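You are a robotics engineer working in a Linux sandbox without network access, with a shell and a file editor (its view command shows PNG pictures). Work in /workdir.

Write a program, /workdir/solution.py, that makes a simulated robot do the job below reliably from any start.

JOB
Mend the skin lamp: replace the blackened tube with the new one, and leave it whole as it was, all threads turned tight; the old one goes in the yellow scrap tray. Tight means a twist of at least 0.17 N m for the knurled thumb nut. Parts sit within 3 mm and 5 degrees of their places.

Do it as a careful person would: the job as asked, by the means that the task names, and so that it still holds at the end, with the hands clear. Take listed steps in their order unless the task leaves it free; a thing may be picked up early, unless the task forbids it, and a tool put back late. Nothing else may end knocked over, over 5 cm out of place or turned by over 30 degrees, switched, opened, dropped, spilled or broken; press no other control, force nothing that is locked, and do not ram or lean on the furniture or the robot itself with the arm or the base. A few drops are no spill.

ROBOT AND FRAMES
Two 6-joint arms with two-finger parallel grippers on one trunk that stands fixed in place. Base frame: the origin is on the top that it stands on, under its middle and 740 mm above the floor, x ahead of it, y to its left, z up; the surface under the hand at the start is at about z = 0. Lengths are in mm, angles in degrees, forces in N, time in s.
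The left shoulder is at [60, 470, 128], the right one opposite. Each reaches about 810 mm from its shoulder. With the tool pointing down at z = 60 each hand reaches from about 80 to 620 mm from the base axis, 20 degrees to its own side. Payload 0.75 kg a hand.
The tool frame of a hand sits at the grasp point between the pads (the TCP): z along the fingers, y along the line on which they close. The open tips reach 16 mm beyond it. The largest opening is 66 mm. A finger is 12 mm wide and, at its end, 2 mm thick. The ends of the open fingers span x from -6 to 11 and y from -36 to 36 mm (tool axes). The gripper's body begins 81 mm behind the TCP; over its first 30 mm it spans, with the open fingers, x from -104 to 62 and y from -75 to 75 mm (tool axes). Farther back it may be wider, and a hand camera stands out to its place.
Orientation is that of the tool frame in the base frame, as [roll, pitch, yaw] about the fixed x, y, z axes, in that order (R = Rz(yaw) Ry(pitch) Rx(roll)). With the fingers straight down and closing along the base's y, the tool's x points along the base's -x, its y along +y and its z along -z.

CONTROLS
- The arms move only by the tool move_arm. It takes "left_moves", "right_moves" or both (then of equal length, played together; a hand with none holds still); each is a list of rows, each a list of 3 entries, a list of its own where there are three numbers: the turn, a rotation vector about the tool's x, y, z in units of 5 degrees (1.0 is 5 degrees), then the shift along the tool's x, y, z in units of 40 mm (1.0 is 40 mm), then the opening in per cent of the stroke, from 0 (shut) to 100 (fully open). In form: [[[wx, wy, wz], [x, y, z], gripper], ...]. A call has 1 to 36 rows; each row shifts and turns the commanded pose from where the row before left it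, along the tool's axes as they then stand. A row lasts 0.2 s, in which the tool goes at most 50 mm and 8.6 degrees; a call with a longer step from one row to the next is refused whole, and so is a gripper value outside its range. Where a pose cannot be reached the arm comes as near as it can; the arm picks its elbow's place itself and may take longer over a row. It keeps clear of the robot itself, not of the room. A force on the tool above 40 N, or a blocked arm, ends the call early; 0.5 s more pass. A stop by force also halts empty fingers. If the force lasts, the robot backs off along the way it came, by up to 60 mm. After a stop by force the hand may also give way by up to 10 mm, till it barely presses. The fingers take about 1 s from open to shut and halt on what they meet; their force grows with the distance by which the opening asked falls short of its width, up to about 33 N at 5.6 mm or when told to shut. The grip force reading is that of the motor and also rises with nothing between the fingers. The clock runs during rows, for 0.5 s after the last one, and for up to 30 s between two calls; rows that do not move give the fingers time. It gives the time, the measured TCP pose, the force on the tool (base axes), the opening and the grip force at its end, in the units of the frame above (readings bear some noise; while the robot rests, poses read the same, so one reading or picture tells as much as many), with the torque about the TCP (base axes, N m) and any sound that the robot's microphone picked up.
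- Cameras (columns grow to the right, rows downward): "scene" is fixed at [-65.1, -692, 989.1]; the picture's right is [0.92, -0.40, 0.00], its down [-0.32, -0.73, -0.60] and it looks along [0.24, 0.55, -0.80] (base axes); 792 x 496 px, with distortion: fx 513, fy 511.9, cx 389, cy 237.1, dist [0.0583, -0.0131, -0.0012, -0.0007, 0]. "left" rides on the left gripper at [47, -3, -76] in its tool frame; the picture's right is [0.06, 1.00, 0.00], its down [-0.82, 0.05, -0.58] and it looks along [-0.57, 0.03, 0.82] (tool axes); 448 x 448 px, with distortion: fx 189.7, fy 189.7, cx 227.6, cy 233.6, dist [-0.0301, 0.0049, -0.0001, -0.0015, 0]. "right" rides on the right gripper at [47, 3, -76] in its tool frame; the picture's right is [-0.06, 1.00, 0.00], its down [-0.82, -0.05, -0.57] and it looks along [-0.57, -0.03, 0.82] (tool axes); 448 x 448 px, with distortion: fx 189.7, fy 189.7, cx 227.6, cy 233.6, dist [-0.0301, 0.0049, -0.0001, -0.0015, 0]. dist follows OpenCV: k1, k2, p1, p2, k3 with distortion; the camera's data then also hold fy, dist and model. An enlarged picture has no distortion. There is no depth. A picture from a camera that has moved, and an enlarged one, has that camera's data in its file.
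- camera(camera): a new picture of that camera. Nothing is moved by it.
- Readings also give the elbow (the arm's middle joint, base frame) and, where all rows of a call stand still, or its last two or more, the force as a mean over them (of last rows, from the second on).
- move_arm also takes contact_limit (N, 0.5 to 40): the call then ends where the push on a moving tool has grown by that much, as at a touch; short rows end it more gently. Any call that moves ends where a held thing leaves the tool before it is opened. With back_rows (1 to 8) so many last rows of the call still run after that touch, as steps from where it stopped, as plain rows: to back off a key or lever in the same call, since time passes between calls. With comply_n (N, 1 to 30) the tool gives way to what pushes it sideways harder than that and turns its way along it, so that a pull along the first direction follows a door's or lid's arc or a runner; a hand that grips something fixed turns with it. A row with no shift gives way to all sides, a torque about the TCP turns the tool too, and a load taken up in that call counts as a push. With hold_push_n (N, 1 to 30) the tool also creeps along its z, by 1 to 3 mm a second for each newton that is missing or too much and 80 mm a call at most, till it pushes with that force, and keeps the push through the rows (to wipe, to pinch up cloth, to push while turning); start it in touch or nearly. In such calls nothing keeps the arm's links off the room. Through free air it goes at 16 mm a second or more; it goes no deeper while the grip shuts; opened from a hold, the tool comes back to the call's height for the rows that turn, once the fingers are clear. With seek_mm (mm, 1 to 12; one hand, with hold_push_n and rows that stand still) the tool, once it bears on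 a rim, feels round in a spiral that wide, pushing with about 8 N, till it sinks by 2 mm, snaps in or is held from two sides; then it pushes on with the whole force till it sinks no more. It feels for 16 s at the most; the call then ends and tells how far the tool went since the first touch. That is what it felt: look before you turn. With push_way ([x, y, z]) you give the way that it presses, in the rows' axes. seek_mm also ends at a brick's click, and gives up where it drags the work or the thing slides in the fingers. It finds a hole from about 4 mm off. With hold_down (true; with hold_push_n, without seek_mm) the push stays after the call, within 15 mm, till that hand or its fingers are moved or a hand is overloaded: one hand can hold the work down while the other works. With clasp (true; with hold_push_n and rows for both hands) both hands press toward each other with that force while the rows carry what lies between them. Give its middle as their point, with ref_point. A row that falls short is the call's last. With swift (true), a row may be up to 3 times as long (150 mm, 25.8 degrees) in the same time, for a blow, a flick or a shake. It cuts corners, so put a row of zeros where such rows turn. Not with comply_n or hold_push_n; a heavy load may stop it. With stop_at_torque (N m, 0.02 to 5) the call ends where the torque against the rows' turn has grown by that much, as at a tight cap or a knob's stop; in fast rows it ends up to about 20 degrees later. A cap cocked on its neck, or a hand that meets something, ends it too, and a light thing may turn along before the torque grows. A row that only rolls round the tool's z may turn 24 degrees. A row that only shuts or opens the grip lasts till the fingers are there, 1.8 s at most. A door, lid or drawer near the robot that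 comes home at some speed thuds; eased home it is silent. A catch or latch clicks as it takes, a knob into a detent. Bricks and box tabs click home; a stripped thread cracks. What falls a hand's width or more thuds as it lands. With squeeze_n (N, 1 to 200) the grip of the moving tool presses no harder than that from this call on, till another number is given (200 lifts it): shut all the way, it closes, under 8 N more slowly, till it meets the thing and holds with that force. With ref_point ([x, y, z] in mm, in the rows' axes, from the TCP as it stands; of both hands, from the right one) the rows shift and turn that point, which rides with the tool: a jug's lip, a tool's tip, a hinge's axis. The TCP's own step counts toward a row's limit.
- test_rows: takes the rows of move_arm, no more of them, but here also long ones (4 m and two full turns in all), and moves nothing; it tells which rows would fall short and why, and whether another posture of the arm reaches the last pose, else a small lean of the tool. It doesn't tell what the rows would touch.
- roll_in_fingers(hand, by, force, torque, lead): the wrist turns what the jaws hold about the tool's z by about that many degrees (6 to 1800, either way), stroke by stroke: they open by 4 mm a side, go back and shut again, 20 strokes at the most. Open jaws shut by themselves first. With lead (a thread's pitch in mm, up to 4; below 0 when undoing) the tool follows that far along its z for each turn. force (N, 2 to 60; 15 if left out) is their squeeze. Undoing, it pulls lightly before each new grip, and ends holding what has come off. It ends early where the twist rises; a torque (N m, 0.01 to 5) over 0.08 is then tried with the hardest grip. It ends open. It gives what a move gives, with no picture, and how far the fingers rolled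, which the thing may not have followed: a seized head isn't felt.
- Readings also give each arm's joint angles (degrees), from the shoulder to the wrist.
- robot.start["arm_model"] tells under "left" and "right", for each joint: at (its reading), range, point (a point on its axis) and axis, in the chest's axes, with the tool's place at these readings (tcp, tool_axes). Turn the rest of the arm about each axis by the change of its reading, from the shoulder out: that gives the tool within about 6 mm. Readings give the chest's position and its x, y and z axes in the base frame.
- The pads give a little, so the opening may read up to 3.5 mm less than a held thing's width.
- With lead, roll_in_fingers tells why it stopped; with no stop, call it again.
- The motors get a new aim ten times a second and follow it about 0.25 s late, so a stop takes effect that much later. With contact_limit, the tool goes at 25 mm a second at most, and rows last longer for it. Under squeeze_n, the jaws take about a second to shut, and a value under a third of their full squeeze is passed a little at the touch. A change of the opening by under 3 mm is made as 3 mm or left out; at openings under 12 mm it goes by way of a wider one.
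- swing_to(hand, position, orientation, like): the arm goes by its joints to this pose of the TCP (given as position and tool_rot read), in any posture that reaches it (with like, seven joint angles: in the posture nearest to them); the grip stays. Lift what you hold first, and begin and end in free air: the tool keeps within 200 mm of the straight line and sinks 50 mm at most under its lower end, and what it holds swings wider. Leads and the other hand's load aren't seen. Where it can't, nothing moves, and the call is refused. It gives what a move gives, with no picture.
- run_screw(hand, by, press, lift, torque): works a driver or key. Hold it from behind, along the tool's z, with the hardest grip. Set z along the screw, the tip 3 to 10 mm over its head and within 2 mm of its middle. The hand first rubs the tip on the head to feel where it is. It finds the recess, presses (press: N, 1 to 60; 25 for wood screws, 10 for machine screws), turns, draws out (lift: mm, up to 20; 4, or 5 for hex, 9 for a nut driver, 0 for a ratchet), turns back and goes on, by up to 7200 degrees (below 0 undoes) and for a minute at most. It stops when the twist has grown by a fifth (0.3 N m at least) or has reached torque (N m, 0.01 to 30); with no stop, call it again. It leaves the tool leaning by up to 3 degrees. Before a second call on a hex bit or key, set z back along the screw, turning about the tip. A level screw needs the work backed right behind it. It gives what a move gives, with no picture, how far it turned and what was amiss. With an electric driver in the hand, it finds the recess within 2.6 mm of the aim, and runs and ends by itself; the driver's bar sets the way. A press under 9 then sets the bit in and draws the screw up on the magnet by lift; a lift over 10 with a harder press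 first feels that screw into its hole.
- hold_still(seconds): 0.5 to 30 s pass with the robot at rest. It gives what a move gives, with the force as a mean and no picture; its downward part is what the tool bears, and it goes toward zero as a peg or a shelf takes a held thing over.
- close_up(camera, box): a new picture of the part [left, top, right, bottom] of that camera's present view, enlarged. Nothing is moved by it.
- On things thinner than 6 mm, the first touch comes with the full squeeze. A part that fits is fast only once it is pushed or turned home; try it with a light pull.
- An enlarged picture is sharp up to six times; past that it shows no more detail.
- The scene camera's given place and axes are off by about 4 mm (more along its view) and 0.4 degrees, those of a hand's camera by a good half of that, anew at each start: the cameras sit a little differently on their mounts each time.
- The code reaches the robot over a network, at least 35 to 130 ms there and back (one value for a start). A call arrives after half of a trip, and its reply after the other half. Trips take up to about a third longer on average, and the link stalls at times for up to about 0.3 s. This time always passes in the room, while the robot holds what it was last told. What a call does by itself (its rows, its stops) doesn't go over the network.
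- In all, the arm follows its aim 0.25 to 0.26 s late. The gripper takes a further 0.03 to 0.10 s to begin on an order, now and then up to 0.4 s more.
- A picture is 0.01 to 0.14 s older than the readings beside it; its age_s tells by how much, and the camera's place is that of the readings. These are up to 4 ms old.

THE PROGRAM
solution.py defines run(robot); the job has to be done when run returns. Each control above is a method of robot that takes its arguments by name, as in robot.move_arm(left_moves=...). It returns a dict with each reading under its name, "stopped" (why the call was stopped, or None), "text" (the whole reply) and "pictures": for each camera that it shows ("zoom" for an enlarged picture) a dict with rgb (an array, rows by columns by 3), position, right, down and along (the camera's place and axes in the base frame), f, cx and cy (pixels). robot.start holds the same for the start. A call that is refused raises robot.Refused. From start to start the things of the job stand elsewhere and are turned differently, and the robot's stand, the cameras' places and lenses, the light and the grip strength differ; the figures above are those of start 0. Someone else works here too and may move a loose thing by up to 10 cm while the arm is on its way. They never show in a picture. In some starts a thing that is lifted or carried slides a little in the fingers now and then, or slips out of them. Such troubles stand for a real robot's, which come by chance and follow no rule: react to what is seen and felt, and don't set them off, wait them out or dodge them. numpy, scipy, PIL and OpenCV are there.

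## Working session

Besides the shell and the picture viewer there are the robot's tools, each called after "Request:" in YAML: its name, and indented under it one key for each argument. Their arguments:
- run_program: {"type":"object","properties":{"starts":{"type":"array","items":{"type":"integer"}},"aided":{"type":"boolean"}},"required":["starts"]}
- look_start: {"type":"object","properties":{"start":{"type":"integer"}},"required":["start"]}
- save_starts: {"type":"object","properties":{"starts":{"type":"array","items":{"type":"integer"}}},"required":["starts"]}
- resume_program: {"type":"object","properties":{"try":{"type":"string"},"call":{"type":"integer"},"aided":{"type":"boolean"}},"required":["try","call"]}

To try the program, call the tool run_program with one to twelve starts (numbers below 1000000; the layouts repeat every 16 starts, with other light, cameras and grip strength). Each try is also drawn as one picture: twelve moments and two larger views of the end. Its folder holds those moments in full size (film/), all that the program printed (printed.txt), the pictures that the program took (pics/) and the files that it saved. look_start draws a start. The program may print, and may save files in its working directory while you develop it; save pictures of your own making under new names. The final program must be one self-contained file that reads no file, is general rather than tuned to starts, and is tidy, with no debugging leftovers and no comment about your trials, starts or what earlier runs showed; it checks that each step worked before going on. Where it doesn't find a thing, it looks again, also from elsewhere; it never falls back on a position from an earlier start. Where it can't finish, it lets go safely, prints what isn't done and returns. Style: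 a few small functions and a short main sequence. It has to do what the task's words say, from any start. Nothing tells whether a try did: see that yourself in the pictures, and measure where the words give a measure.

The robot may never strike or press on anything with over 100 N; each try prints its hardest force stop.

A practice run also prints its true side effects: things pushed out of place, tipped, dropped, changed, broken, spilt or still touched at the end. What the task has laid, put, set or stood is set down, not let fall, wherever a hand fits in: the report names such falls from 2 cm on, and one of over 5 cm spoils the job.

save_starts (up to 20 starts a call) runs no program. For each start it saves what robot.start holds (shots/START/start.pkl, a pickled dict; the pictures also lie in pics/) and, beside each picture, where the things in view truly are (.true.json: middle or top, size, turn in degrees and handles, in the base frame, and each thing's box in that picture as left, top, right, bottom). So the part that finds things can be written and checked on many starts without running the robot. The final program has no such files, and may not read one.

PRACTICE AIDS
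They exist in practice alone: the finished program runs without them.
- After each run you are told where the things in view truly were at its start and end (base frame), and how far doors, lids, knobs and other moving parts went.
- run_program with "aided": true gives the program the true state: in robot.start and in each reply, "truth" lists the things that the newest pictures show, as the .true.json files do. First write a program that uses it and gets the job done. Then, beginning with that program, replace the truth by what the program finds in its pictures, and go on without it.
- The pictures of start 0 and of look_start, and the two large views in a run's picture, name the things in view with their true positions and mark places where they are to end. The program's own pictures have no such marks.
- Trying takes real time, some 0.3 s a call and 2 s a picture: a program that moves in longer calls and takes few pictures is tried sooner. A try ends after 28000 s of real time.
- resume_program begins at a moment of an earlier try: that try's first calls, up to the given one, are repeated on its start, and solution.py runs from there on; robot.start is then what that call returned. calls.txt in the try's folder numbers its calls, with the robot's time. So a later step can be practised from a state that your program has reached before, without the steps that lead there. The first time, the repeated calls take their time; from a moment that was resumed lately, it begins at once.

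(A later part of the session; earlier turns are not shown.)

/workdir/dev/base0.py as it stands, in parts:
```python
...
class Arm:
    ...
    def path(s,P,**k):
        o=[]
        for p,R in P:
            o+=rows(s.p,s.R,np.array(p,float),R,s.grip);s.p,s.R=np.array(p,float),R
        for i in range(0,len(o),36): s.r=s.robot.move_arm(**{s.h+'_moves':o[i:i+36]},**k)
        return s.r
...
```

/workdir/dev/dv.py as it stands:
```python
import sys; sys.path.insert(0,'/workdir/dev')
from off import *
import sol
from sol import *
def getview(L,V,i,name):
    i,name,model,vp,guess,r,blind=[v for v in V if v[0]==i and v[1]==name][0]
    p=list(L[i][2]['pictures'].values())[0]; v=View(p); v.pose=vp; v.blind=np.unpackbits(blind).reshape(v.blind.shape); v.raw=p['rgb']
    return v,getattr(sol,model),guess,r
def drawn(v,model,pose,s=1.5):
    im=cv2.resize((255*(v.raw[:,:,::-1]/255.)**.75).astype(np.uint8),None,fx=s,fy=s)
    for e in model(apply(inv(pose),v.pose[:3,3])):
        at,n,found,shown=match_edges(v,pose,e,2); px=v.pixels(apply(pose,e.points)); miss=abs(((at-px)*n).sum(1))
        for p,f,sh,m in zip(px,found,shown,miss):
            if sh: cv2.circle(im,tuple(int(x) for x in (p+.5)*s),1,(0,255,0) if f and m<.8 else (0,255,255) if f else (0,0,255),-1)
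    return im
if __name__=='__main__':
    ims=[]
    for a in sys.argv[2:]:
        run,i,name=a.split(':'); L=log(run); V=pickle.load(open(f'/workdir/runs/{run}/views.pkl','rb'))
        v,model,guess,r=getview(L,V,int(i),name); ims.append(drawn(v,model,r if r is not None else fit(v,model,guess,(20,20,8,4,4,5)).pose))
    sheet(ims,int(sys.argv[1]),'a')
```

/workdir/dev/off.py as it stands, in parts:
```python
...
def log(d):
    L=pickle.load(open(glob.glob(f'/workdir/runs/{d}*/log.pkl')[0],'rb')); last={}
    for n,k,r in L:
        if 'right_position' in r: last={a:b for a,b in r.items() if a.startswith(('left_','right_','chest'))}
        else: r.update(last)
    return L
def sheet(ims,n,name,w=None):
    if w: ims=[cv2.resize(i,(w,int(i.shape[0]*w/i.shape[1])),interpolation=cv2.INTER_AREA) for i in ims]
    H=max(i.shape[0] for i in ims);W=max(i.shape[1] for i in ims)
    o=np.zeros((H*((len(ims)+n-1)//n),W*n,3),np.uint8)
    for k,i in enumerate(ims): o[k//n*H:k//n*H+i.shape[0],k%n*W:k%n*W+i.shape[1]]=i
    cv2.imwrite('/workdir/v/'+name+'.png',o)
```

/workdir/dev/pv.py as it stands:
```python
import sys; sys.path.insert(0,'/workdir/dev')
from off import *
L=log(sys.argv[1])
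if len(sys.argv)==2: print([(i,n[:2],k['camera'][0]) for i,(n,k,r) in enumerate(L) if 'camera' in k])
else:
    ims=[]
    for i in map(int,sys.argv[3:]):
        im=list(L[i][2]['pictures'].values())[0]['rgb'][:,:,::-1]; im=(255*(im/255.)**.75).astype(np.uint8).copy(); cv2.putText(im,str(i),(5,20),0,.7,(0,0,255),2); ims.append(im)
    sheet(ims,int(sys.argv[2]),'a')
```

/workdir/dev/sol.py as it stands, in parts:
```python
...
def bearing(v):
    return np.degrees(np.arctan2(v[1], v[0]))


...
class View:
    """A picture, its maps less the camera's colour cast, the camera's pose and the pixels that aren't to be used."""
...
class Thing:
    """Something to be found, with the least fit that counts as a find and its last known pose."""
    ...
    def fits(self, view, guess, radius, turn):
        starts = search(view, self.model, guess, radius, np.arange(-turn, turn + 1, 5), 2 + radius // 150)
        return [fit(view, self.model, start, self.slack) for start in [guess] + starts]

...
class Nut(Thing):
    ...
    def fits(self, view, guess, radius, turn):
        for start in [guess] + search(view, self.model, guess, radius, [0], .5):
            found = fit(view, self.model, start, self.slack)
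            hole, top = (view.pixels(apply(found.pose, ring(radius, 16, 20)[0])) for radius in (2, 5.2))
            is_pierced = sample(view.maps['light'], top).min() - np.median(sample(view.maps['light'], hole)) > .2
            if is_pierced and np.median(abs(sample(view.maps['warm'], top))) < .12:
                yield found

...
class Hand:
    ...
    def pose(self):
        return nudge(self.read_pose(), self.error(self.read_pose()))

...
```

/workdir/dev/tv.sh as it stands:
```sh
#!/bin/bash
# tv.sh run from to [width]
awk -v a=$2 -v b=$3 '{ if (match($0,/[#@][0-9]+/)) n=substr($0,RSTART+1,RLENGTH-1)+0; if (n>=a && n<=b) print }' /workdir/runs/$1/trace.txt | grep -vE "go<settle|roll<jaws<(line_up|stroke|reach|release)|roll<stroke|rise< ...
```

Request:
run_program:
  starts: [33,37,52,41,51,53,54,55]
  aided: true

```text
start 33: the program ran to its end; ended at 706 s after 314 calls; force stops 0; side effects: none; picture: runs/027_start33/film.png
truly, at the start (base frame, mm): lamp front cover middle [134.0, -130.0, 43.0], turned -90.0 degrees; white tube middle [84.0, -130.0, 30.0], turned -90.0 degrees; new tube middle [304.0, -340.0, 8.0], turned -91.0 degrees; knurled thumb nut middle [134.0, -43.0, 53.0], turned -90.0 degrees; knurled thumb nut middle [134.0, -217.0, 53.0], turned -90.0 degrees; blackened tube middle [184.0, -130.0, 30.0], turned -90.0 degrees; yellow scrap tray top [254.0, 160.0, 4.0], turned -90.0 degrees; lens tissue box middle [559.0, 420.0, 25.0], turned -79.0 degrees; tube packing rest middle [254.0, -470.0, 10.0], turned -90.0 degrees; leaflet middle [442.0, -153.0, 133.0], turned -86.0 degrees; yellow scrap tray middle [254.0, 160.0, 14.0], turned -90.0 degrees; skin lamp body middle [134.0, -198.0, 28.0], turned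 -90.0 degrees; drying beads tub middle [559.0, 800.0, 45.0], turned -102.0 degrees
truly, at the end (base frame, mm): 
drops ['nut']
take_off_nut: the nut slipped out of the fingers
take_off_nut: the nut isn't on its stud
take_off_nut: the nut slipped out of the fingers
take_off_nut: the lying nut isn't where it was
take_off_nut: the nut can't be found
take_off_nut: the right arm can't get there
take_off_nut: the right arm can't get there
take_off_nut: the right arm can't get there
Not done: take_off_nut, take_off_nut, take_off_cover, pull_out_tube, scrap_tube, clear_hands, put_in_tube, sight_lamp, put_on_cover, run_down_nut, tighten_nut, run_down_nut, tighten_nut
calls 314 real 531

start 37: the program ran to its end; ended at 1140 s after 553 calls; force stops 0; side effects: none; picture: runs/027_start37/film.png
truly, at the start (base frame, mm): lamp front cover middle [134.0, -130.0, 43.0], turned -90.0 degrees; white tube middle [84.0, -130.0, 30.0], turned -90.0 degrees; new tube middle [265.0, -341.0, 8.0], turned 86.0 degrees; knurled thumb nut middle [134.0, -43.0, 53.0], turned -90.0 degrees; knurled thumb nut middle [134.0, -217.0, 53.0], turned -90.0 degrees; blackened tube middle [184.0, -130.0, 30.0], turned -90.0 degrees; yellow scrap tray top [254.0, 160.0, 4.0], turned -90.0 degrees; lens tissue box middle [559.0, 420.0, 25.0], turned -79.0 degrees; leaflet middle [452.0, -223.0, 133.0], turned -102.0 degrees; tube packing rest middle [219.0, -477.0, 10.0], turned -98.0 degrees; skin lamp body middle [134.0, -198.0, 28.0], turned -90.0 degrees; yellow scrap tray middle [254.0, 160.0, 14.0], turned -90.0 degrees; drying beads tub middle [559.0, 800.0, 45.0], turned -102.0 degrees
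truly, at the end (base frame, mm): lamp front cover middle [298.0, -734.0, 22.0], turned -88.0 degrees; white tube middle [81.0, -127.0, 30.0], turned -87.0 degrees; new tube middle [265.0, -341.0, 8.0], turned 86.0 degrees; knurled thumb nut middle [198.0, 7.0, 8.0], turned -160.0 degrees; knurled thumb nut middle [210.0, -269.0, 8.0], turned -159.0 degrees; blackened tube middle [346.0, -163.0, 8.0], turned -113.0 degrees; yellow scrap tray top [254.0, 160.0, 4.0], turned -90.0 degrees; tube packing rest middle [219.0, -477.0, 10.0], turned -98.0 degrees; leaflet middle [464.0, -227.0, 133.0], turned -103.0 degrees; lens tissue box middle [559.0, 420.0, 25.0], turned -79.0 degrees; yellow scrap tray middle [254.0, 160.0, 14.0], turned -90.0 degrees
drops ['old tube']
scrap_tube: the old tube slipped out of the fingers
scrap_tube: something is in the way of the fingers
scrap_tube: something is in the way of the fingers
scrap_tube: something is in the way of the fingers
scrap_tube: something is in the way of the fingers
scrap_tube: something is in the way of the fingers
scrap_tube: something is in the way of the fingers
scrap_tube: something is in the way of the fingers
Not done: scrap_tube, clear_hands, put_in_tube, sight_lamp, put_on_cover, run_down_nut, tighten_nut, run_down_nut, tighten_nut
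calls 553 real 821

start 52: the program ran to its end; ended at 930 s after 426 calls; force stops 0; side effects: none; picture: runs/027_start52/film.png
truly, at the start (base frame, mm): lamp front cover middle [134.0, -130.0, 43.0], turned -90.0 degrees; white tube middle [84.0, -130.0, 30.0], turned -90.0 degrees; new tube middle [296.0, -231.0, 8.0], turned -109.0 degrees; knurled thumb nut middle [134.0, -43.0, 53.0], turned -90.0 degrees; knurled thumb nut middle [134.0, -217.0, 53.0], turned -90.0 degrees; blackened tube middle [184.0, -130.0, 30.0], turned -90.0 degrees; yellow scrap tray top [254.0, 160.0, 4.0], turned -90.0 degrees; tube packing rest middle [254.0, -470.0, 10.0], turned -90.0 degrees; lens tissue box middle [559.0, 420.0, 25.0], turned -79.0 degrees; leaflet middle [474.0, -89.0, 133.0], turned -95.0 degrees; skin lamp body middle [134.0, -197.0, 28.0], turned -90.0 degrees; yellow scrap tray middle [254.0, 160.0, 14.0], turned -90.0 degrees; drying beads tub middle [559.0, 800.0, 45.0], turned -102.0 degrees
truly, at the end (base frame, mm): lamp front cover middle [316.0, -738.0, 22.0], turned -89.0 degrees; white tube middle [82.0, -136.0, 30.0], turned -89.0 degrees; new tube middle [296.0, -231.0, 8.0], turned -109.0 degrees; knurled thumb nut middle [194.0, 19.0, 8.0], turned -161.0 degrees; knurled thumb nut middle [212.0, -288.0, 8.0], turned -165.0 degrees; blackened tube middle [241.0, 121.0, 25.0], turned -90.0 degrees; yellow scrap tray top [254.0, 160.0, 4.0], turned -90.0 degrees; tube packing rest middle [254.0, -470.0, 10.0], turned -90.0 degrees; lens tissue box middle [559.0, 420.0, 25.0], turned -79.0 degrees; yellow scrap tray middle [254.0, 160.0, 14.0], turned -90.0 degrees
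drops ['old tube']
scrap_tube: the old tube slipped out of the fingers
scrap_tube: the old tube isn't where it was
scrap_tube: the old tube can't be found
scrap_tube: something is in the way of the fingers
scrap_tube: the old tube isn't where it was
scrap_tube: the old tube isn't where it was
scrap_tube: the old tube isn't where it was
scrap_tube: the old tube isn't where it was
Not done: scrap_tube, clear_hands, put_in_tube, sight_lamp, put_on_cover, run_down_nut, tighten_nut, run_down_nut, tighten_nut
calls 426 real 701

start 41: the program ran to its end; ended at 1334 s after 695 calls; force stops 0; side effects: none; picture: runs/027_start41/film.png
truly, at the start (base frame, mm): lamp front cover middle [134.0, -130.0, 43.0], turned -90.0 degrees; white tube middle [84.0, -130.0, 30.0], turned -90.0 degrees; new tube middle [222.0, -646.0, 8.0], turned 46.0 degrees; knurled thumb nut middle [134.0, -43.0, 53.0], turned -90.0 degrees; knurled thumb nut middle [134.0, -217.0, 53.0], turned -90.0 degrees; blackened tube middle [184.0, -130.0, 30.0], turned -90.0 degrees; yellow scrap tray top [254.0, 160.0, 4.0], turned -90.0 degrees; tube packing rest middle [194.0, -511.0, 10.0], turned -110.0 degrees; lens tissue box middle [559.0, 420.0, 25.0], turned -79.0 degrees; leaflet middle [472.0, -217.0, 133.0], turned -81.0 degrees; skin lamp body middle [134.0, -197.0, 28.0], turned -90.0 degrees; yellow scrap tray middle [254.0, 160.0, 14.0], turned -90.0 degrees; drying beads tub middle [559.0, 800.0, 45.0], turned -102.0 degrees
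truly, at the end (base frame, mm): lamp front cover middle [131.0, -136.0, 43.0], turned -90.0 degrees; white tube middle [81.0, -137.0, 30.0], turned -90.0 degrees; new tube middle [181.0, -136.0, 30.0], turned 90.0 degrees; knurled thumb nut middle [131.0, -50.0, 53.0], turned 165.0 degrees; knurled thumb nut middle [131.0, -224.0, 53.0], turned -167.0 degrees; blackened tube middle [250.0, 159.0, 12.0], turned -90.0 degrees; yellow scrap tray top [254.0, 160.0, 4.0], turned -90.0 degrees; tube packing rest middle [194.0, -511.0, 10.0], turned -110.0 degrees; leaflet middle [472.0, -217.0, 133.0], turned -81.0 degrees; lens tissue box middle [559.0, 420.0, 25.0], turned -79.0 degrees; yellow scrap tray middle [254.0, 160.0, 14.0], turned -90.0 degrees
drops ['far']
take_off_nut: the nut slipped out of the fingers
take_off_nut: the nut isn't on its stud
take_off_nut: the hand doesn't come to rest over the lying nut
take_off_nut: the lying nut isn't where it was
The lamp is mended.
calls 695 real 1066

start 51: the program ran to its end; ended at 1113 s after 596 calls; force stops 0; side effects: none; picture: runs/027_start51/film.png
truly, at the start (base frame, mm): lamp front cover middle [134.0, -130.0, 43.0], turned -90.0 degrees; white tube middle [84.0, -130.0, 30.0], turned -90.0 degrees; new tube middle [350.0, -445.0, 8.0], turned -61.0 degrees; knurled thumb nut middle [134.0, -43.0, 53.0], turned -90.0 degrees; knurled thumb nut middle [134.0, -217.0, 53.0], turned -90.0 degrees; blackened tube middle [184.0, -130.0, 30.0], turned -90.0 degrees; yellow scrap tray top [254.0, 160.0, 4.0], turned -90.0 degrees; leaflet middle [443.0, -125.0, 133.0], turned -97.0 degrees; yellow scrap tray middle [254.0, 160.0, 14.0], turned -90.0 degrees; skin lamp body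 middle [134.0, -198.0, 28.0], turned -90.0 degrees; tube packing rest middle [254.0, -470.0, 10.0], turned -90.0 degrees
truly, at the end (base frame, mm): lamp front cover middle [128.0, -139.0, 43.0], turned -90.0 degrees; white tube middle [78.0, -141.0, 30.0], turned -89.0 degrees; new tube middle [178.0, -140.0, 30.0], turned 91.0 degrees; knurled thumb nut middle [127.0, -53.0, 53.0], turned -137.0 degrees; knurled thumb nut middle [128.0, -227.0, 53.0], turned -172.0 degrees; blackened tube middle [251.0, 162.0, 12.0], turned -90.0 degrees; yellow scrap tray top [254.0, 160.0, 4.0], turned -90.0 degrees; tube packing rest middle [254.0, -470.0, 10.0], turned -90.0 degrees; lens tissue box middle [559.0, 420.0, 25.0], turned -79.0 degrees; yellow scrap tray middle [254.0, 160.0, 14.0], turned -90.0 degrees; leaflet middle [443.0, -125.0, 133.0], turned -97.0 degrees
drops ['far']
take_off_nut: the nut slipped out of the fingers
take_off_nut: the nut isn't on its stud
take_off_nut: the lying nut isn't where it was
The lamp is mended.
calls 596 real 952

start 53: the program ran to its end; ended at 434 s after 201 calls; force stops 3, the hardest at 49 N; side effects: none; picture: runs/027_start53/film.png
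truly, at the start (base frame, mm): lamp front cover middle [134.0, -130.0, 43.0], turned -90.0 degrees; white tube middle [84.0, -130.0, 30.0], turned -90.0 degrees; new tube middle [265.0, -341.0, 8.0], turned 86.0 degrees; knurled thumb nut middle [134.0, -43.0, 53.0], turned -90.0 degrees; knurled thumb nut middle [134.0, -217.0, 53.0], turned -90.0 degrees; blackened tube middle [184.0, -130.0, 30.0], turned -90.0 degrees; yellow scrap tray top [254.0, 160.0, 4.0], turned -90.0 degrees; lens tissue box middle [559.0, 420.0, 25.0], turned -79.0 degrees; leaflet middle [452.0, -223.0, 133.0], turned -102.0 degrees; tube packing rest middle [219.0, -477.0, 10.0], turned -98.0 degrees; yellow scrap tray middle [254.0, 160.0, 14.0], turned -90.0 degrees; drying beads tub middle [559.0, 800.0, 45.0], turned -102.0 degrees
truly, at the end (base frame, mm): lamp front cover middle [134.0, -133.0, 43.0], turned -89.0 degrees; white tube middle [85.0, -133.0, 30.0], turned -90.0 degrees; new tube middle [265.0, -341.0, 8.0], turned 86.0 degrees; knurled thumb nut middle [116.0, -20.0, 8.0], turned -40.0 degrees; knurled thumb nut middle [135.0, -220.0, 53.0], turned -90.0 degrees; blackened tube middle [185.0, -133.0, 30.0], turned -90.0 degrees; yellow scrap tray top [254.0, 160.0, 4.0], turned -90.0 degrees; tube packing rest middle [219.0, -477.0, 10.0], turned -98.0 degrees; leaflet middle [452.0, -223.0, 133.0], turned -102.0 degrees; lens tissue box middle [559.0, 420.0, 25.0], turned -79.0 degrees; yellow scrap tray middle [254.0, 160.0, 14.0], turned -90.0 degrees
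drops ['nut']
take_off_nut: the nut slipped out of the fingers
take_off_nut: the nut isn't on its stud
take_off_nut: the nut isn't where it was
take_off_nut: stopped in row 7 (right hand): the force on the tool passed its limit at 43 N (the readings are from after the stop); the commanded pose is now the measured one
take_off_nut: the nut isn't where it was
take_off_nut: stopped in row 7 (right hand): the force on the tool passed its limit at 44 N (the readings are from after the stop); the commanded pose is now the measured one
take_off_nut: the nut isn't where it was
take_off_nut: stopped in row 7 (right hand): the force on the tool passed its limit at 49 N (the readings are from after the stop); the commanded pose is now the measured one
Not done: take_off_nut, take_off_nut, take_off_cover, pull_out_tube, scrap_tube, clear_hands, put_in_tube, sight_lamp, put_on_cover, run_down_nut, tighten_nut, run_down_nut, tighten_nut
calls 201 real 340

start 54: the program ran to its end; ended at 1285 s after 699 calls; force stops 0; side effects: none; picture: runs/027_start54/film.png
truly, at the start (base frame, mm): lamp front cover middle [134.0, -130.0, 43.0], turned -90.0 degrees; white tube middle [84.0, -130.0, 30.0], turned -90.0 degrees; new tube middle [337.0, -359.0, 11.0], turned -17.0 degrees; knurled thumb nut middle [134.0, -43.0, 53.0], turned -90.0 degrees; knurled thumb nut middle [134.0, -217.0, 53.0], turned -90.0 degrees; blackened tube middle [184.0, -130.0, 30.0], turned -90.0 degrees; yellow scrap tray top [254.0, 160.0, 4.0], turned -90.0 degrees; leaflet middle [480.0, -68.0, 133.0], turned -101.0 degrees; yellow scrap tray middle [254.0, 160.0, 14.0], turned -90.0 degrees; skin lamp body middle [134.0, -198.0, 28.0], turned -90.0 degrees; tube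 packing rest middle [372.0, -406.0, 10.0], turned -124.0 degrees
truly, at the end (base frame, mm): lamp front cover middle [132.0, -137.0, 43.0], turned -90.0 degrees; white tube middle [81.0, -136.0, 30.0], turned -90.0 degrees; new tube middle [181.0, -137.0, 30.0], turned 90.0 degrees; knurled thumb nut middle [131.0, -50.0, 53.0], turned -155.0 degrees; knurled thumb nut middle [130.0, -224.0, 53.0], turned -175.0 degrees; blackened tube middle [255.0, 162.0, 12.0], turned -91.0 degrees; yellow scrap tray top [258.0, 161.0, 4.0], turned -91.0 degrees; tube packing rest middle [372.0, -406.0, 10.0], turned -124.0 degrees; lens tissue box middle [559.0, 420.0, 25.0], turned -79.0 degrees; yellow scrap tray middle [258.0, 161.0, 14.0], turned -91.0 degrees
drops ['nut']
take_off_nut: the nut slipped out of the fingers
take_off_nut: the nut isn't on its stud
The lamp is mended.
calls 699 real 1049

start 55: the program ran to its end; ended at 1166 s after 574 calls; force stops 0; side effects: w lamp tube old was dropped, not set down; picture: runs/027_start55/film.png
truly, at the start (base frame, mm): lamp front cover middle [134.0, -130.0, 43.0], turned -90.0 degrees; white tube middle [84.0, -130.0, 30.0], turned -90.0 degrees; new tube middle [298.0, -407.0, 12.0], turned -154.0 degrees; knurled thumb nut middle [134.0, -43.0, 53.0], turned -90.0 degrees; knurled thumb nut middle [134.0, -217.0, 53.0], turned -90.0 degrees; blackened tube middle [184.0, -130.0, 30.0], turned -90.0 degrees; yellow scrap tray top [254.0, 160.0, 4.0], turned -90.0 degrees; lens tissue box middle [559.0, 420.0, 25.0], turned -79.0 degrees; tube packing rest middle [315.0, -374.0, 10.0], turned -93.0 degrees; yellow scrap tray middle [254.0, 160.0, 14.0], turned -90.0 degrees;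 drying beads tub middle [559.0, 800.0, 45.0], turned -102.0 degrees
truly, at the end (base frame, mm): lamp front cover middle [301.0, -734.0, 22.0], turned -86.0 degrees; white tube middle [81.0, -135.0, 30.0], turned -89.0 degrees; new tube middle [298.0, -407.0, 12.0], turned -154.0 degrees; knurled thumb nut middle [180.0, 18.0, 8.0], turned 32.0 degrees; knurled thumb nut middle [211.0, -293.0, 8.0], turned -163.0 degrees; blackened tube middle [356.0, 5.0, 8.0], turned -74.0 degrees; yellow scrap tray top [254.0, 160.0, 4.0], turned -90.0 degrees; tube packing rest middle [315.0, -374.0, 10.0], turned -93.0 degrees; lens tissue box middle [559.0, 420.0, 25.0], turned -79.0 degrees; yellow scrap tray middle [254.0, 160.0, 14.0], turned -90.0 degrees
drops ['nut', 'old tube']
take_off_nut: the nut slipped out of the fingers
take_off_nut: the nut isn't on its stud
take_off_nut: something is in the way of the fingers
scrap_tube: the old tube slipped out of the fingers
scrap_tube: something is in the way of the fingers
scrap_tube: something is in the way of the fingers
scrap_tube: something is in the way of the fingers
scrap_tube: something is in the way of the fingers
scrap_tube: something is in the way of the fingers
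scrap_tube: something is in the way of the fingers
scrap_tube: something is in the way of the fingers
Not done: scrap_tube, clear_hands, put_in_tube, sight_lamp, put_on_cover, run_down_nut, tighten_nut, run_down_nut, tighten_nut
calls 574 real 803
```

```bash
cd /workdir && dev/tv.sh 027_start53 92 125 130 | grep -vE "==|None|^#[0-9]+ l " | sed -E 's/,\(\[1[23][0-9],-2[12][0-9],53.*//' | head -30; python dev/pv.py 027_start53 3 $(grep -E "@(9[0-9]|1[01][0-9]) nut (170 \[|20 )" runs/027_start53/trace.txt | grep -oE "@[0-9]+" | tr -d @ | uniq | head -3)
```

```text
#93 r go<rise<release [136.6,-53.1,116] w 65.9 
#94 r go<travel<slipping [185.4,-20.4,283.1] w 65.9 
#96 r go<travel<slipping [299.5,-739.9,305] w 65.9 
#97 r go<travel<slipping [299.9,-740.4,305.3] w 65.9 
#100 r go<travel<slipping [301.6,-470.1,320.8] w 65.9 
#101 r go<travel<slipping [135.1,-51.3,315.1] w 65.9 
 @102 nut 170 [113.9,-28.8,40.2,-0,0.1,90] [(46,0.57)] [([116,-21,8],-42,180)
 @102 nut 170 [117,-26.8,-0.3,-0,-0,90] [(59,0.82)] [([116,-21,8],-42,180)
#105 r go<travel<slipping [116.8,-21.8,105.5] w 65.9 
 @106 nut 20 [117.3,-26,1.2,0,-0,90] [(41,0.51)] [([116,-21,8],-42,180)
!! TROUBLE ("the nut isn't where it was",) #111
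#113 r go<rise<release [116,-25.8,89.3] w 65.9 
#114 r go<travel<slipping [184.9,-20.4,283] w 65.9 
#116 r go<travel<slipping [297,-738.6,310.5] w 65.9 
#117 r go<travel<slipping [297.4,-739,310.7] w 65.9 
#120 r go<travel<slipping [301.4,-470.5,321.7] w 65.9 
#121 r go<travel<slipping [115.8,-29.8,294.7] w 65.9 
 @122 nut 170 [111.1,-26.5,43.4,-0,0,90] [(38,0.47)] [([116,-21,8],-42,180)
 @122 nut 170 [116.7,-26.8,1.7,-0,0,90] [(59,0.81)] [([116,-21,8],-42,180)
```

View /workdir/v/a.png

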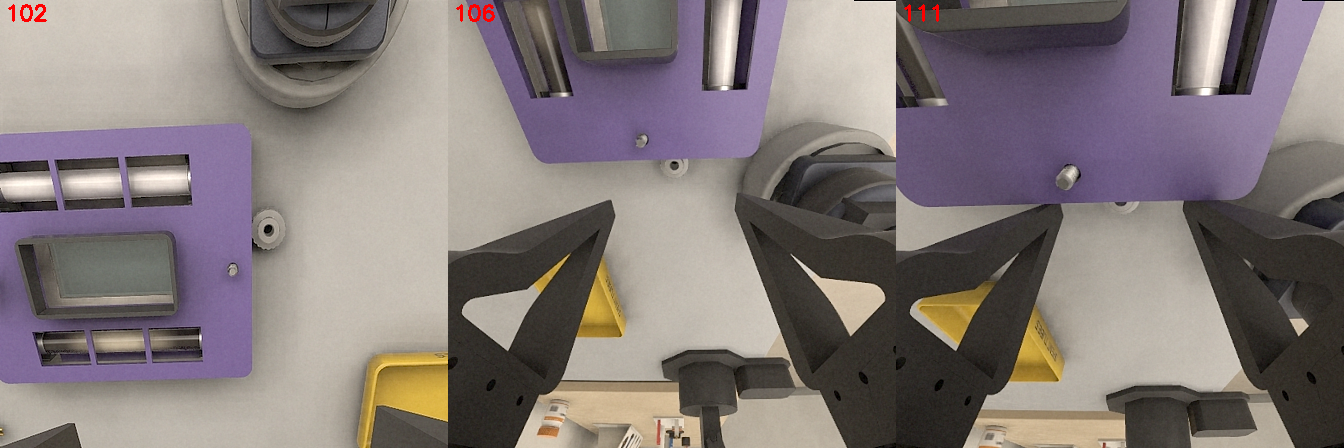

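```bash
cd /workdir && f() { dev/tv.sh $1 $2 $3 130 | grep -E "^ @.*nut.* \[[-0-9]+.*\] \[\(|grip|!!|thud|short|nut 20" | sed -E 's/,\(\[1[23][0-9],-2[12][0-9],53.*//; s/ J .* w / w /' | awk '!(/ nut 20 \[/ && p ~ / nut 20 \[/ && q ~ / nut 20 \[/){print} {q=p;p=$0}'; }; f 027_start33 90 300 | head -24; grep -m1 "out of reach" runs/027_start33/trace.txt | cut -c1-270; echo; f 027_start41 90 215 | head -24; echo; f 027_start51 90 180 | head -14
```

```text
!! TROUBLE ("the nut isn't on its stud",) #90
 @101 lying nut 170 [165.9,1.2,0,0,0,80.9] [(1,1.07),(0,0.44)] [([164,10,12],170,90)
 @105 lying nut 20 [167.9,2.7,0,0,0,78.9] [(1,1.02),(0,0.29)] [([164,10,12],170,90)
 @108 lying nut 20 [169.4,2.2,0,0,0,77] [(0,0.99),(0,0.32)] [([164,10,12],170,90)
 short -1.9 [ 2.67 1.36 -1.89 -0.3 -0.06 -0.59]
#113 r roll<jaws<grip [171.8,7.3,19.4] w 21.8 
 short -6.2 [-0.52 0.17 -6.19 0.11 0.2 -0.25]
 @123 lying nut 170 [293.7,-712.2,0,0,0,23.8] [(0,0.87),(0,0.41)] [([288,-729,12],112,90)
 @127 lying nut 20 [285.2,-713.7,0,0,0,19.3] [(0,0.99),(0,0.51)] [([288,-729,12],112,90)
 @130 lying nut 20 [286.7,-715.2,0,0,0,19.2] [(1,1.02),(0,0.39)] [([288,-729,12],112,90)
 short -2.3 [ 0.28 -0.14 -2.28 0.4 0.04 -0.06]
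#135 r roll<jaws<grip [294.5,-712.9,15.8] w 23.7 
 short 9.7 [ 0.49 -1.14 9.68 0.4 -0.63 -0.2 ]
 @146 nut 170 [283.8,-705.3,-2.9,-0,0,90] [(68,0.85)] [([277,-717,8],142,0)
 @150 nut 20 [283.7,-704.9,-5.7,-0,0,90] [(59,0.74)] [([277,-717,8],142,0)
 @155 nut 20 [282.8,-705.8,-5.6,-0,0.1,90] [(47,0.59)] [([277,-717,8],142,0)
 short 7.4 [-1.11 0.51 7.44 0.24 0.06 -0.02]
 @173 nut 20 [281.6,-704.3,-5.3,-0,0.1,90] [(45,0.56)] [([276,-715,8],143,0)
 @175 nut 20 [281.6,-704.8,-4.2,-0,0.1,90] [(46,0.57)] [([276,-715,8],143,0)
 short 0.1 [-0.06 -0.97 0.07 -0.25 -0.08 0.18]
#178 r roll<jaws<grip [279.6,-703,15.2] w 23.7 
!! TROUBLE ('the nut slipped out of the fingers',) #179
 @195 nut 170 [310.4,-685.5,42.4,0,0.1,90] [(43,0.54)] []
 @195 nut 170 [319.7,-684.5,0.5,-0,-0,90] [(47,0.59)] []
  #310 692.0 r go<travel<slipping [221.6, -86.1, 321.5] J 71.1 F [-3.7, -27.1, -10.8] Mz -0.17 w 65.0   ['right hand out of reach, approached as far as the arm can: row 22 (row 22: the arm would meet the other arm; short by 12.0 mm and 0.0 degrees)']

!! TROUBLE ("the nut isn't on its stud",) #92
 @103 lying nut 170 [105.4,74,0,0,0,62.3] [(0,0.94),(0,0.61)] [([95,77,12],64,90)
 @107 lying nut 20 [92.4,78,0,-0,0,-27.7] [(0,0.95),(0,0.41)] [([95,77,12],64,90)
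 @109 lying nut 20 [86.9,83,0,-0,0,-113.8] [(0,0.62),(0,0.31)] [([95,77,12],64,90)
!! TROUBLE ("the hand doesn't come to rest over the lying nut",) #134
 @146 lying nut 170 [93.9,78.5,0,0,0,151.8] [(0,0.97),(0,0.46)] [([95,77,12],64,90)
 @150 lying nut 20 None [(0,0.57),(0,0.35)] [([95,77,12],64,90)
!! TROUBLE ("the lying nut isn't where it was",) #150
 @161 lying nut 170 [94.4,78,0,0,0,152] [(0,0.95),(0,0.41)] [([95,77,12],64,90)
 @165 lying nut 20 [91.4,77,0,0,0,151] [(0,0.88),(0,0.29)] [([95,77,12],64,90)
 @170 lying nut 20 [90.9,75,0,0,0,153.7] [(0,0.97),(0,0.23)] [([95,77,12],64,90)
 short -3.4 [ 0.22 1.1 -3.44 0.48 0.09 -0.13]
#178 r roll<jaws<grip [93.8,78,11.9] w 15.3 
 short 0.3 [-0.42 1.07 0.26 0.18 0.01 0.11]
 @188 lying nut 170 [389.6,-734.2,0,0,0,108.9] [(1,1.11),(1,1.11)] [([391,-734,12],20,90)
 @192 lying nut 20 [390.1,-731.2,0,0,0,115.1] [(0,0.81),(0,0.38)] [([391,-734,12],20,90)
 @194 lying nut 20 [389.6,-730.7,0,0,0,112.5] [(0,0.86),(0,0.54)] [([391,-734,12],20,90)
 short 3.5 [-0.66 -2.01 3.47 0.12 -0.11 0.01]
#203 r roll<jaws<grip [386.5,-722.7,16.5] w 23.5 
 short -0.7 [ 2.79 -3.74 -0.66 0.55 -0.4 -0.92]
 @212 nut 170 [392,-746.5,-2.7,-0,0.1,90] [(39,0.49)] [([389,-747,8],-8,0)

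!! TROUBLE ("the nut isn't on its stud",) #98
 @109 lying nut 170 [86.8,79.6,0,0,0,53.5] [(0,0.86),(0,0.34)] [([79,94,8],-166,0)
 @113 lying nut 20 None [(0,0.49),(0,0.28)] [([79,94,8],-166,0)
!! TROUBLE ("the lying nut isn't where it was",) #113
 @124 nut 170 [78.1,93.9,-1.5,-0.1,0.1,90] [(64,0.8)] [([79,94,8],-166,0)
 @131 nut 20 [82.6,94.2,-2.8,-0.1,-0,-90] [(60,0.75)] [([79,94,8],-166,0)
 @133 nut 20 [81.6,94.1,-2.1,-0.1,-0.1,-90] [(51,0.64)] [([79,94,8],-166,0)
 short -0.4 [ 0.4 -1.36 -0.36 0.14 0.13 0.1 ]
#136 l roll<jaws<grip [82.3,89.8,16.5] w 22.9 
 short -2.5 [ 0.93 -1.59 -2.5 -0.19 -0.07 0.1 ]
 @145 nut 170 [185.7,16,-2.5,-0,0,90] [(66,0.82)] [([185,16,8],-52,0)
 @149 nut 20 [188.4,14.7,-5.6,-0.1,0,0] [(41,0.51)] [([185,16,8],-52,0)
 @154 nut 20 [187.7,15.1,-1.7,-0,-0,-0] [(46,0.57)] [([185,16,8],-52,0)
 short 7.6 [1.86 0.52 7.58 0.34 0.03 0.2 ]
```

```bash
cd /workdir && dev/tv.sh 027_start33 179 235 130 | grep -vE "==|^#[0-9]+ l |travel|170 None" | head -30; dev/tv.sh 027_start41 105 134 100 | grep "@" | sed -E 's/\[\(\[.*//' | head -6; python dev/pv.py 027_start41 4 103 107 109 150
```

```text
!! TROUBLE ('the nut slipped out of the fingers',) #179
#181 r go<rise<release [276.2,-697.5,110.5] w 6.1 
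 @195 nut 170 [310.4,-685.5,42.4,0,0.1,90] [(43,0.54)] []
 @195 nut 170 [319.7,-684.5,0.5,-0,-0,90] [(47,0.59)] []
 @200 nut 20 [318.5,-689.4,0.5,0.1,-0.1,165] [(64,0.8)] []
 @203 nut 20 [319.7,-691.3,3.6,0.2,-0,165] [(52,0.65)] []
 @205 nut 20 [320.2,-691.7,4.8,0.3,-0.1,165] [(51,0.64)] []
 lined nut [-0.36 0.46 -1.44 -0.1 -0.06 -0.25] sag 2.5 
#206 r roll<jaws<is_upside_down [316.1,-690.8,48.5] J 150.5 F [2.1,-2.7,3.4] w 19.2 
#207 r go<lower<is_upside_down [317.3,-692.3,27.3] J 150.0 F [1.1,-0.7,3] w 19.5 L6 row 11 T 
 short -6.0 [-0.16 -1.34 -6.04 0.02 0.03 -0.16]
#208 r roll<jaws<is_upside_down [317.5,-692.2,27.3] J 150.2 F [0.8,-1.4,1] w 14.7 
#210 r go<rise<release [316.3,-690.3,95.3] w 24.6 
 @214 nut 20 [319.9,-689.1,4.1,0.3,-0.1,165] [(53,0.66)] [([313,-697,8],71,180),([134,-221,53],-90,0)]
 @216 nut 20 [319.6,-689.1,4.1,0.3,-0.1,165] [(54,0.68)] [([313,-697,8],71,180),([134,-221,53],-90,0)]
 lined nut [ 0.01 0.35 -0.34 -0.18 -0.11 -0.25] sag 2.5 
#218 r go<lower<reach [317.8,-690.1,23.4] J 150.3 F [1.6,-1.1,4.7] w 38.1 L6 
 short -2.2 [ 1.01 -1.75 -2.24 0.04 -0.04 -0.16]
#219 r roll<jaws<grip [317.8,-690.1,23.2] J 150.3 F [-0.5,0.1,2] w 23.7 
#222 r go<set_down<move_nut [452.3,-585.3,56.7] J -40.0 F [2.4,-1.1,3.7] w 23.7 
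#223 r go<lower<set_down [448.5,-584.1,23.6] J -40.1 F [-2.2,0.8,-0.4] w 23.7 L6 row 16 T 
#224 r go<lower<set_down [448.1,-584,23.6] J -40.2 F [-2.2,1.6,-1] w 23.7 L8 row 3 T 
#225 r go<lower<set_down [448.4,-584,23.4] J -40.0 F [-2.4,1.5,-0.6] w 23.7 L10 row 4 T 
 short 1.9 [ 1.48 -0.03 1.91 -0.16 -0.14 -0. ]
#227 r go<rise<release [445.4,-581.7,92.7] w 35.8 
 @231 nut 170 [442.3,-581.5,42.1,0,0,90] [(37,0.46)] []
 @231 nut 170 [447.1,-581.8,0.7,-0.1,-0,90] [(46,0.57)] []
 @107 lying nut 20 [92.4,78,0,-0,0,-27.7] [(0,0.95),(0,0.41)] 
 @109 lying nut 20 [86.9,83,0,-0,0,-113.8] [(0,0.62),(0,0.31)] 
 @112 lying nut 20 [92.4,78.5,0,-0,0,-28.8] [(0,0.72),(0,0.49)] 
 @115 lying nut 20 [86.4,84,0,-0,0,-113.3] [(0,0.6),(0,0.34)] 
 @118 lying nut 20 [92.9,79,0,-0,0,-29.9] [(0,0.77),(0,0.45)] 
 @121 lying nut 20 [86.4,83.5,0,-0,0,-114] [(0,0.6),(0,0.36)] 
```

View /workdir/v/a.png

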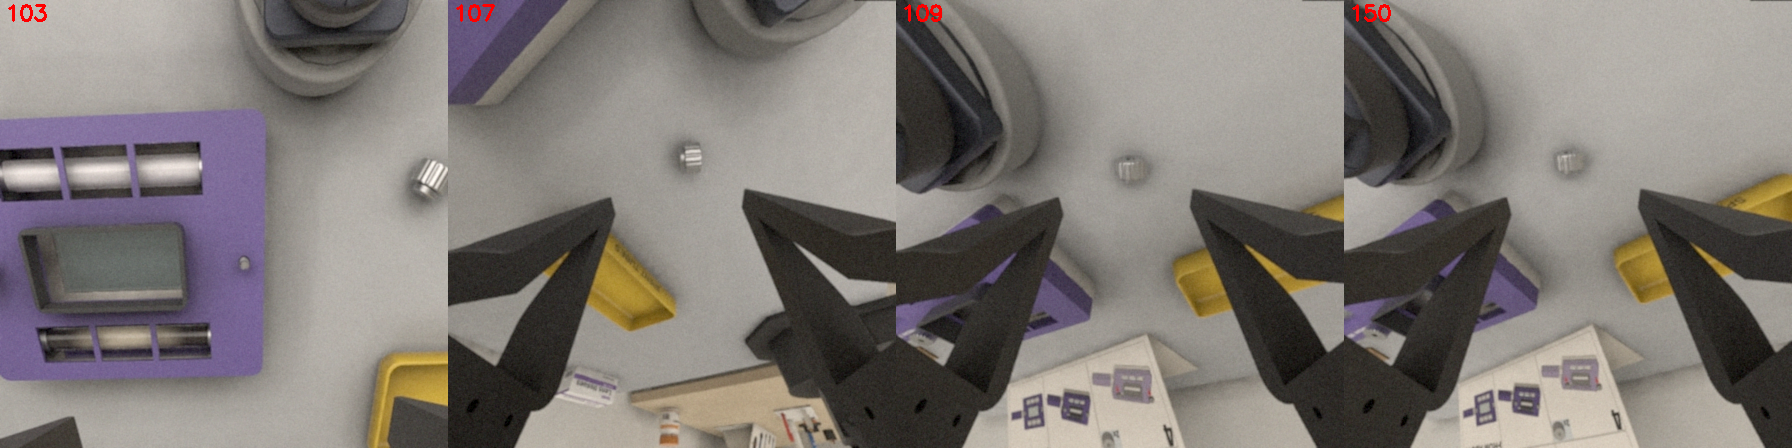

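```bash
cd /workdir && cat > dev/t18.py <<'E'
import sys; sys.path.insert(0,'/workdir/dev')
from dv import *
r='runs/027_start52'; ims=[]
L=pickle.load(open(f'{r}/log.pkl','rb')); V=pickle.load(open(f'{r}/views.pkl','rb')); seen=set(); n=0
for c,name,m,vp,guess,res,bl in V:
    if name=='old tube' and c not in seen and (vp[2,3]<250 or res is not None):
        seen.add(c); n+=1
        if n>7: break
        v=View(L[c][2]['pictures']['left']); v.pose=vp; v.blind=np.unpackbits(bl).reshape(448,448); v.raw=L[c][2]['pictures']['left']['rgb']; far=vp[2,3]>250; o=[]
        for sl in ((20,20,8,4,4,5),(20,20,15,15,15,5)):
            f=max(Thing('o',old_tube_edges,50,.65,slack=sl).fits(v,guess,300 if far else 20,90 if far else 5),key=lambda f:f.count)
            o.append((f.pose[:3,3].round().tolist(),round(np.degrees(f.pose[2,0])),round(bearing(f.pose[:3,0])),int(f.count),round(float(f.share),2)))
        print(c,far,guess[:3,3].round(),*o)
        if len(ims)<3: ims.append(drawn(v,old_tube_edges,f.pose,2)[200:600,220:680])
sheet(ims,3,'a')
E
python dev/t18.py
```

```text
244 True [160. -20.  35.] ([129.0, -53.0, 41.0], -2, 177, 59, 0.57) ([129.0, -53.0, 42.0], -10, 179, 61, 0.59)
247 False [129. -53.  41.] ([133.0, -56.0, 36.0], 0, -1, 47, 0.45) ([125.0, -56.0, 34.0], 32, -4, 52, 0.5)
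248 False [133. -56.  36.] ([133.0, -56.0, 38.0], -2, -1, 47, 0.45) ([133.0, -56.0, 40.0], -3, 0, 48, 0.46)
254 False [133. -56.  38.] ([135.0, -56.0, 36.0], -4, 0, 40, 0.38) ([135.0, -58.0, 49.0], -15, 1, 44, 0.42)
280 True [133. -56.  35.] ([412.0, -84.0, 49.0], 0, 75, 69, 0.66) ([409.0, -83.0, 51.0], 0, 75, 70, 0.67)Traceback (most recent call last):
  File "/workdir/dev/t18.py", line 9, in <module>
    v=View(L[c][2]['pictures']['left']); v.pose=vp; v.blind=np.unpackbits(bl).reshape(448,448); v.raw=L[c][2]['pictures']['left']['rgb']; far=vp[2,3]>250; o=[]
           ~~~~~~~~~~~~~~~~~~~^^^^^^^^
KeyError: 'left'
```

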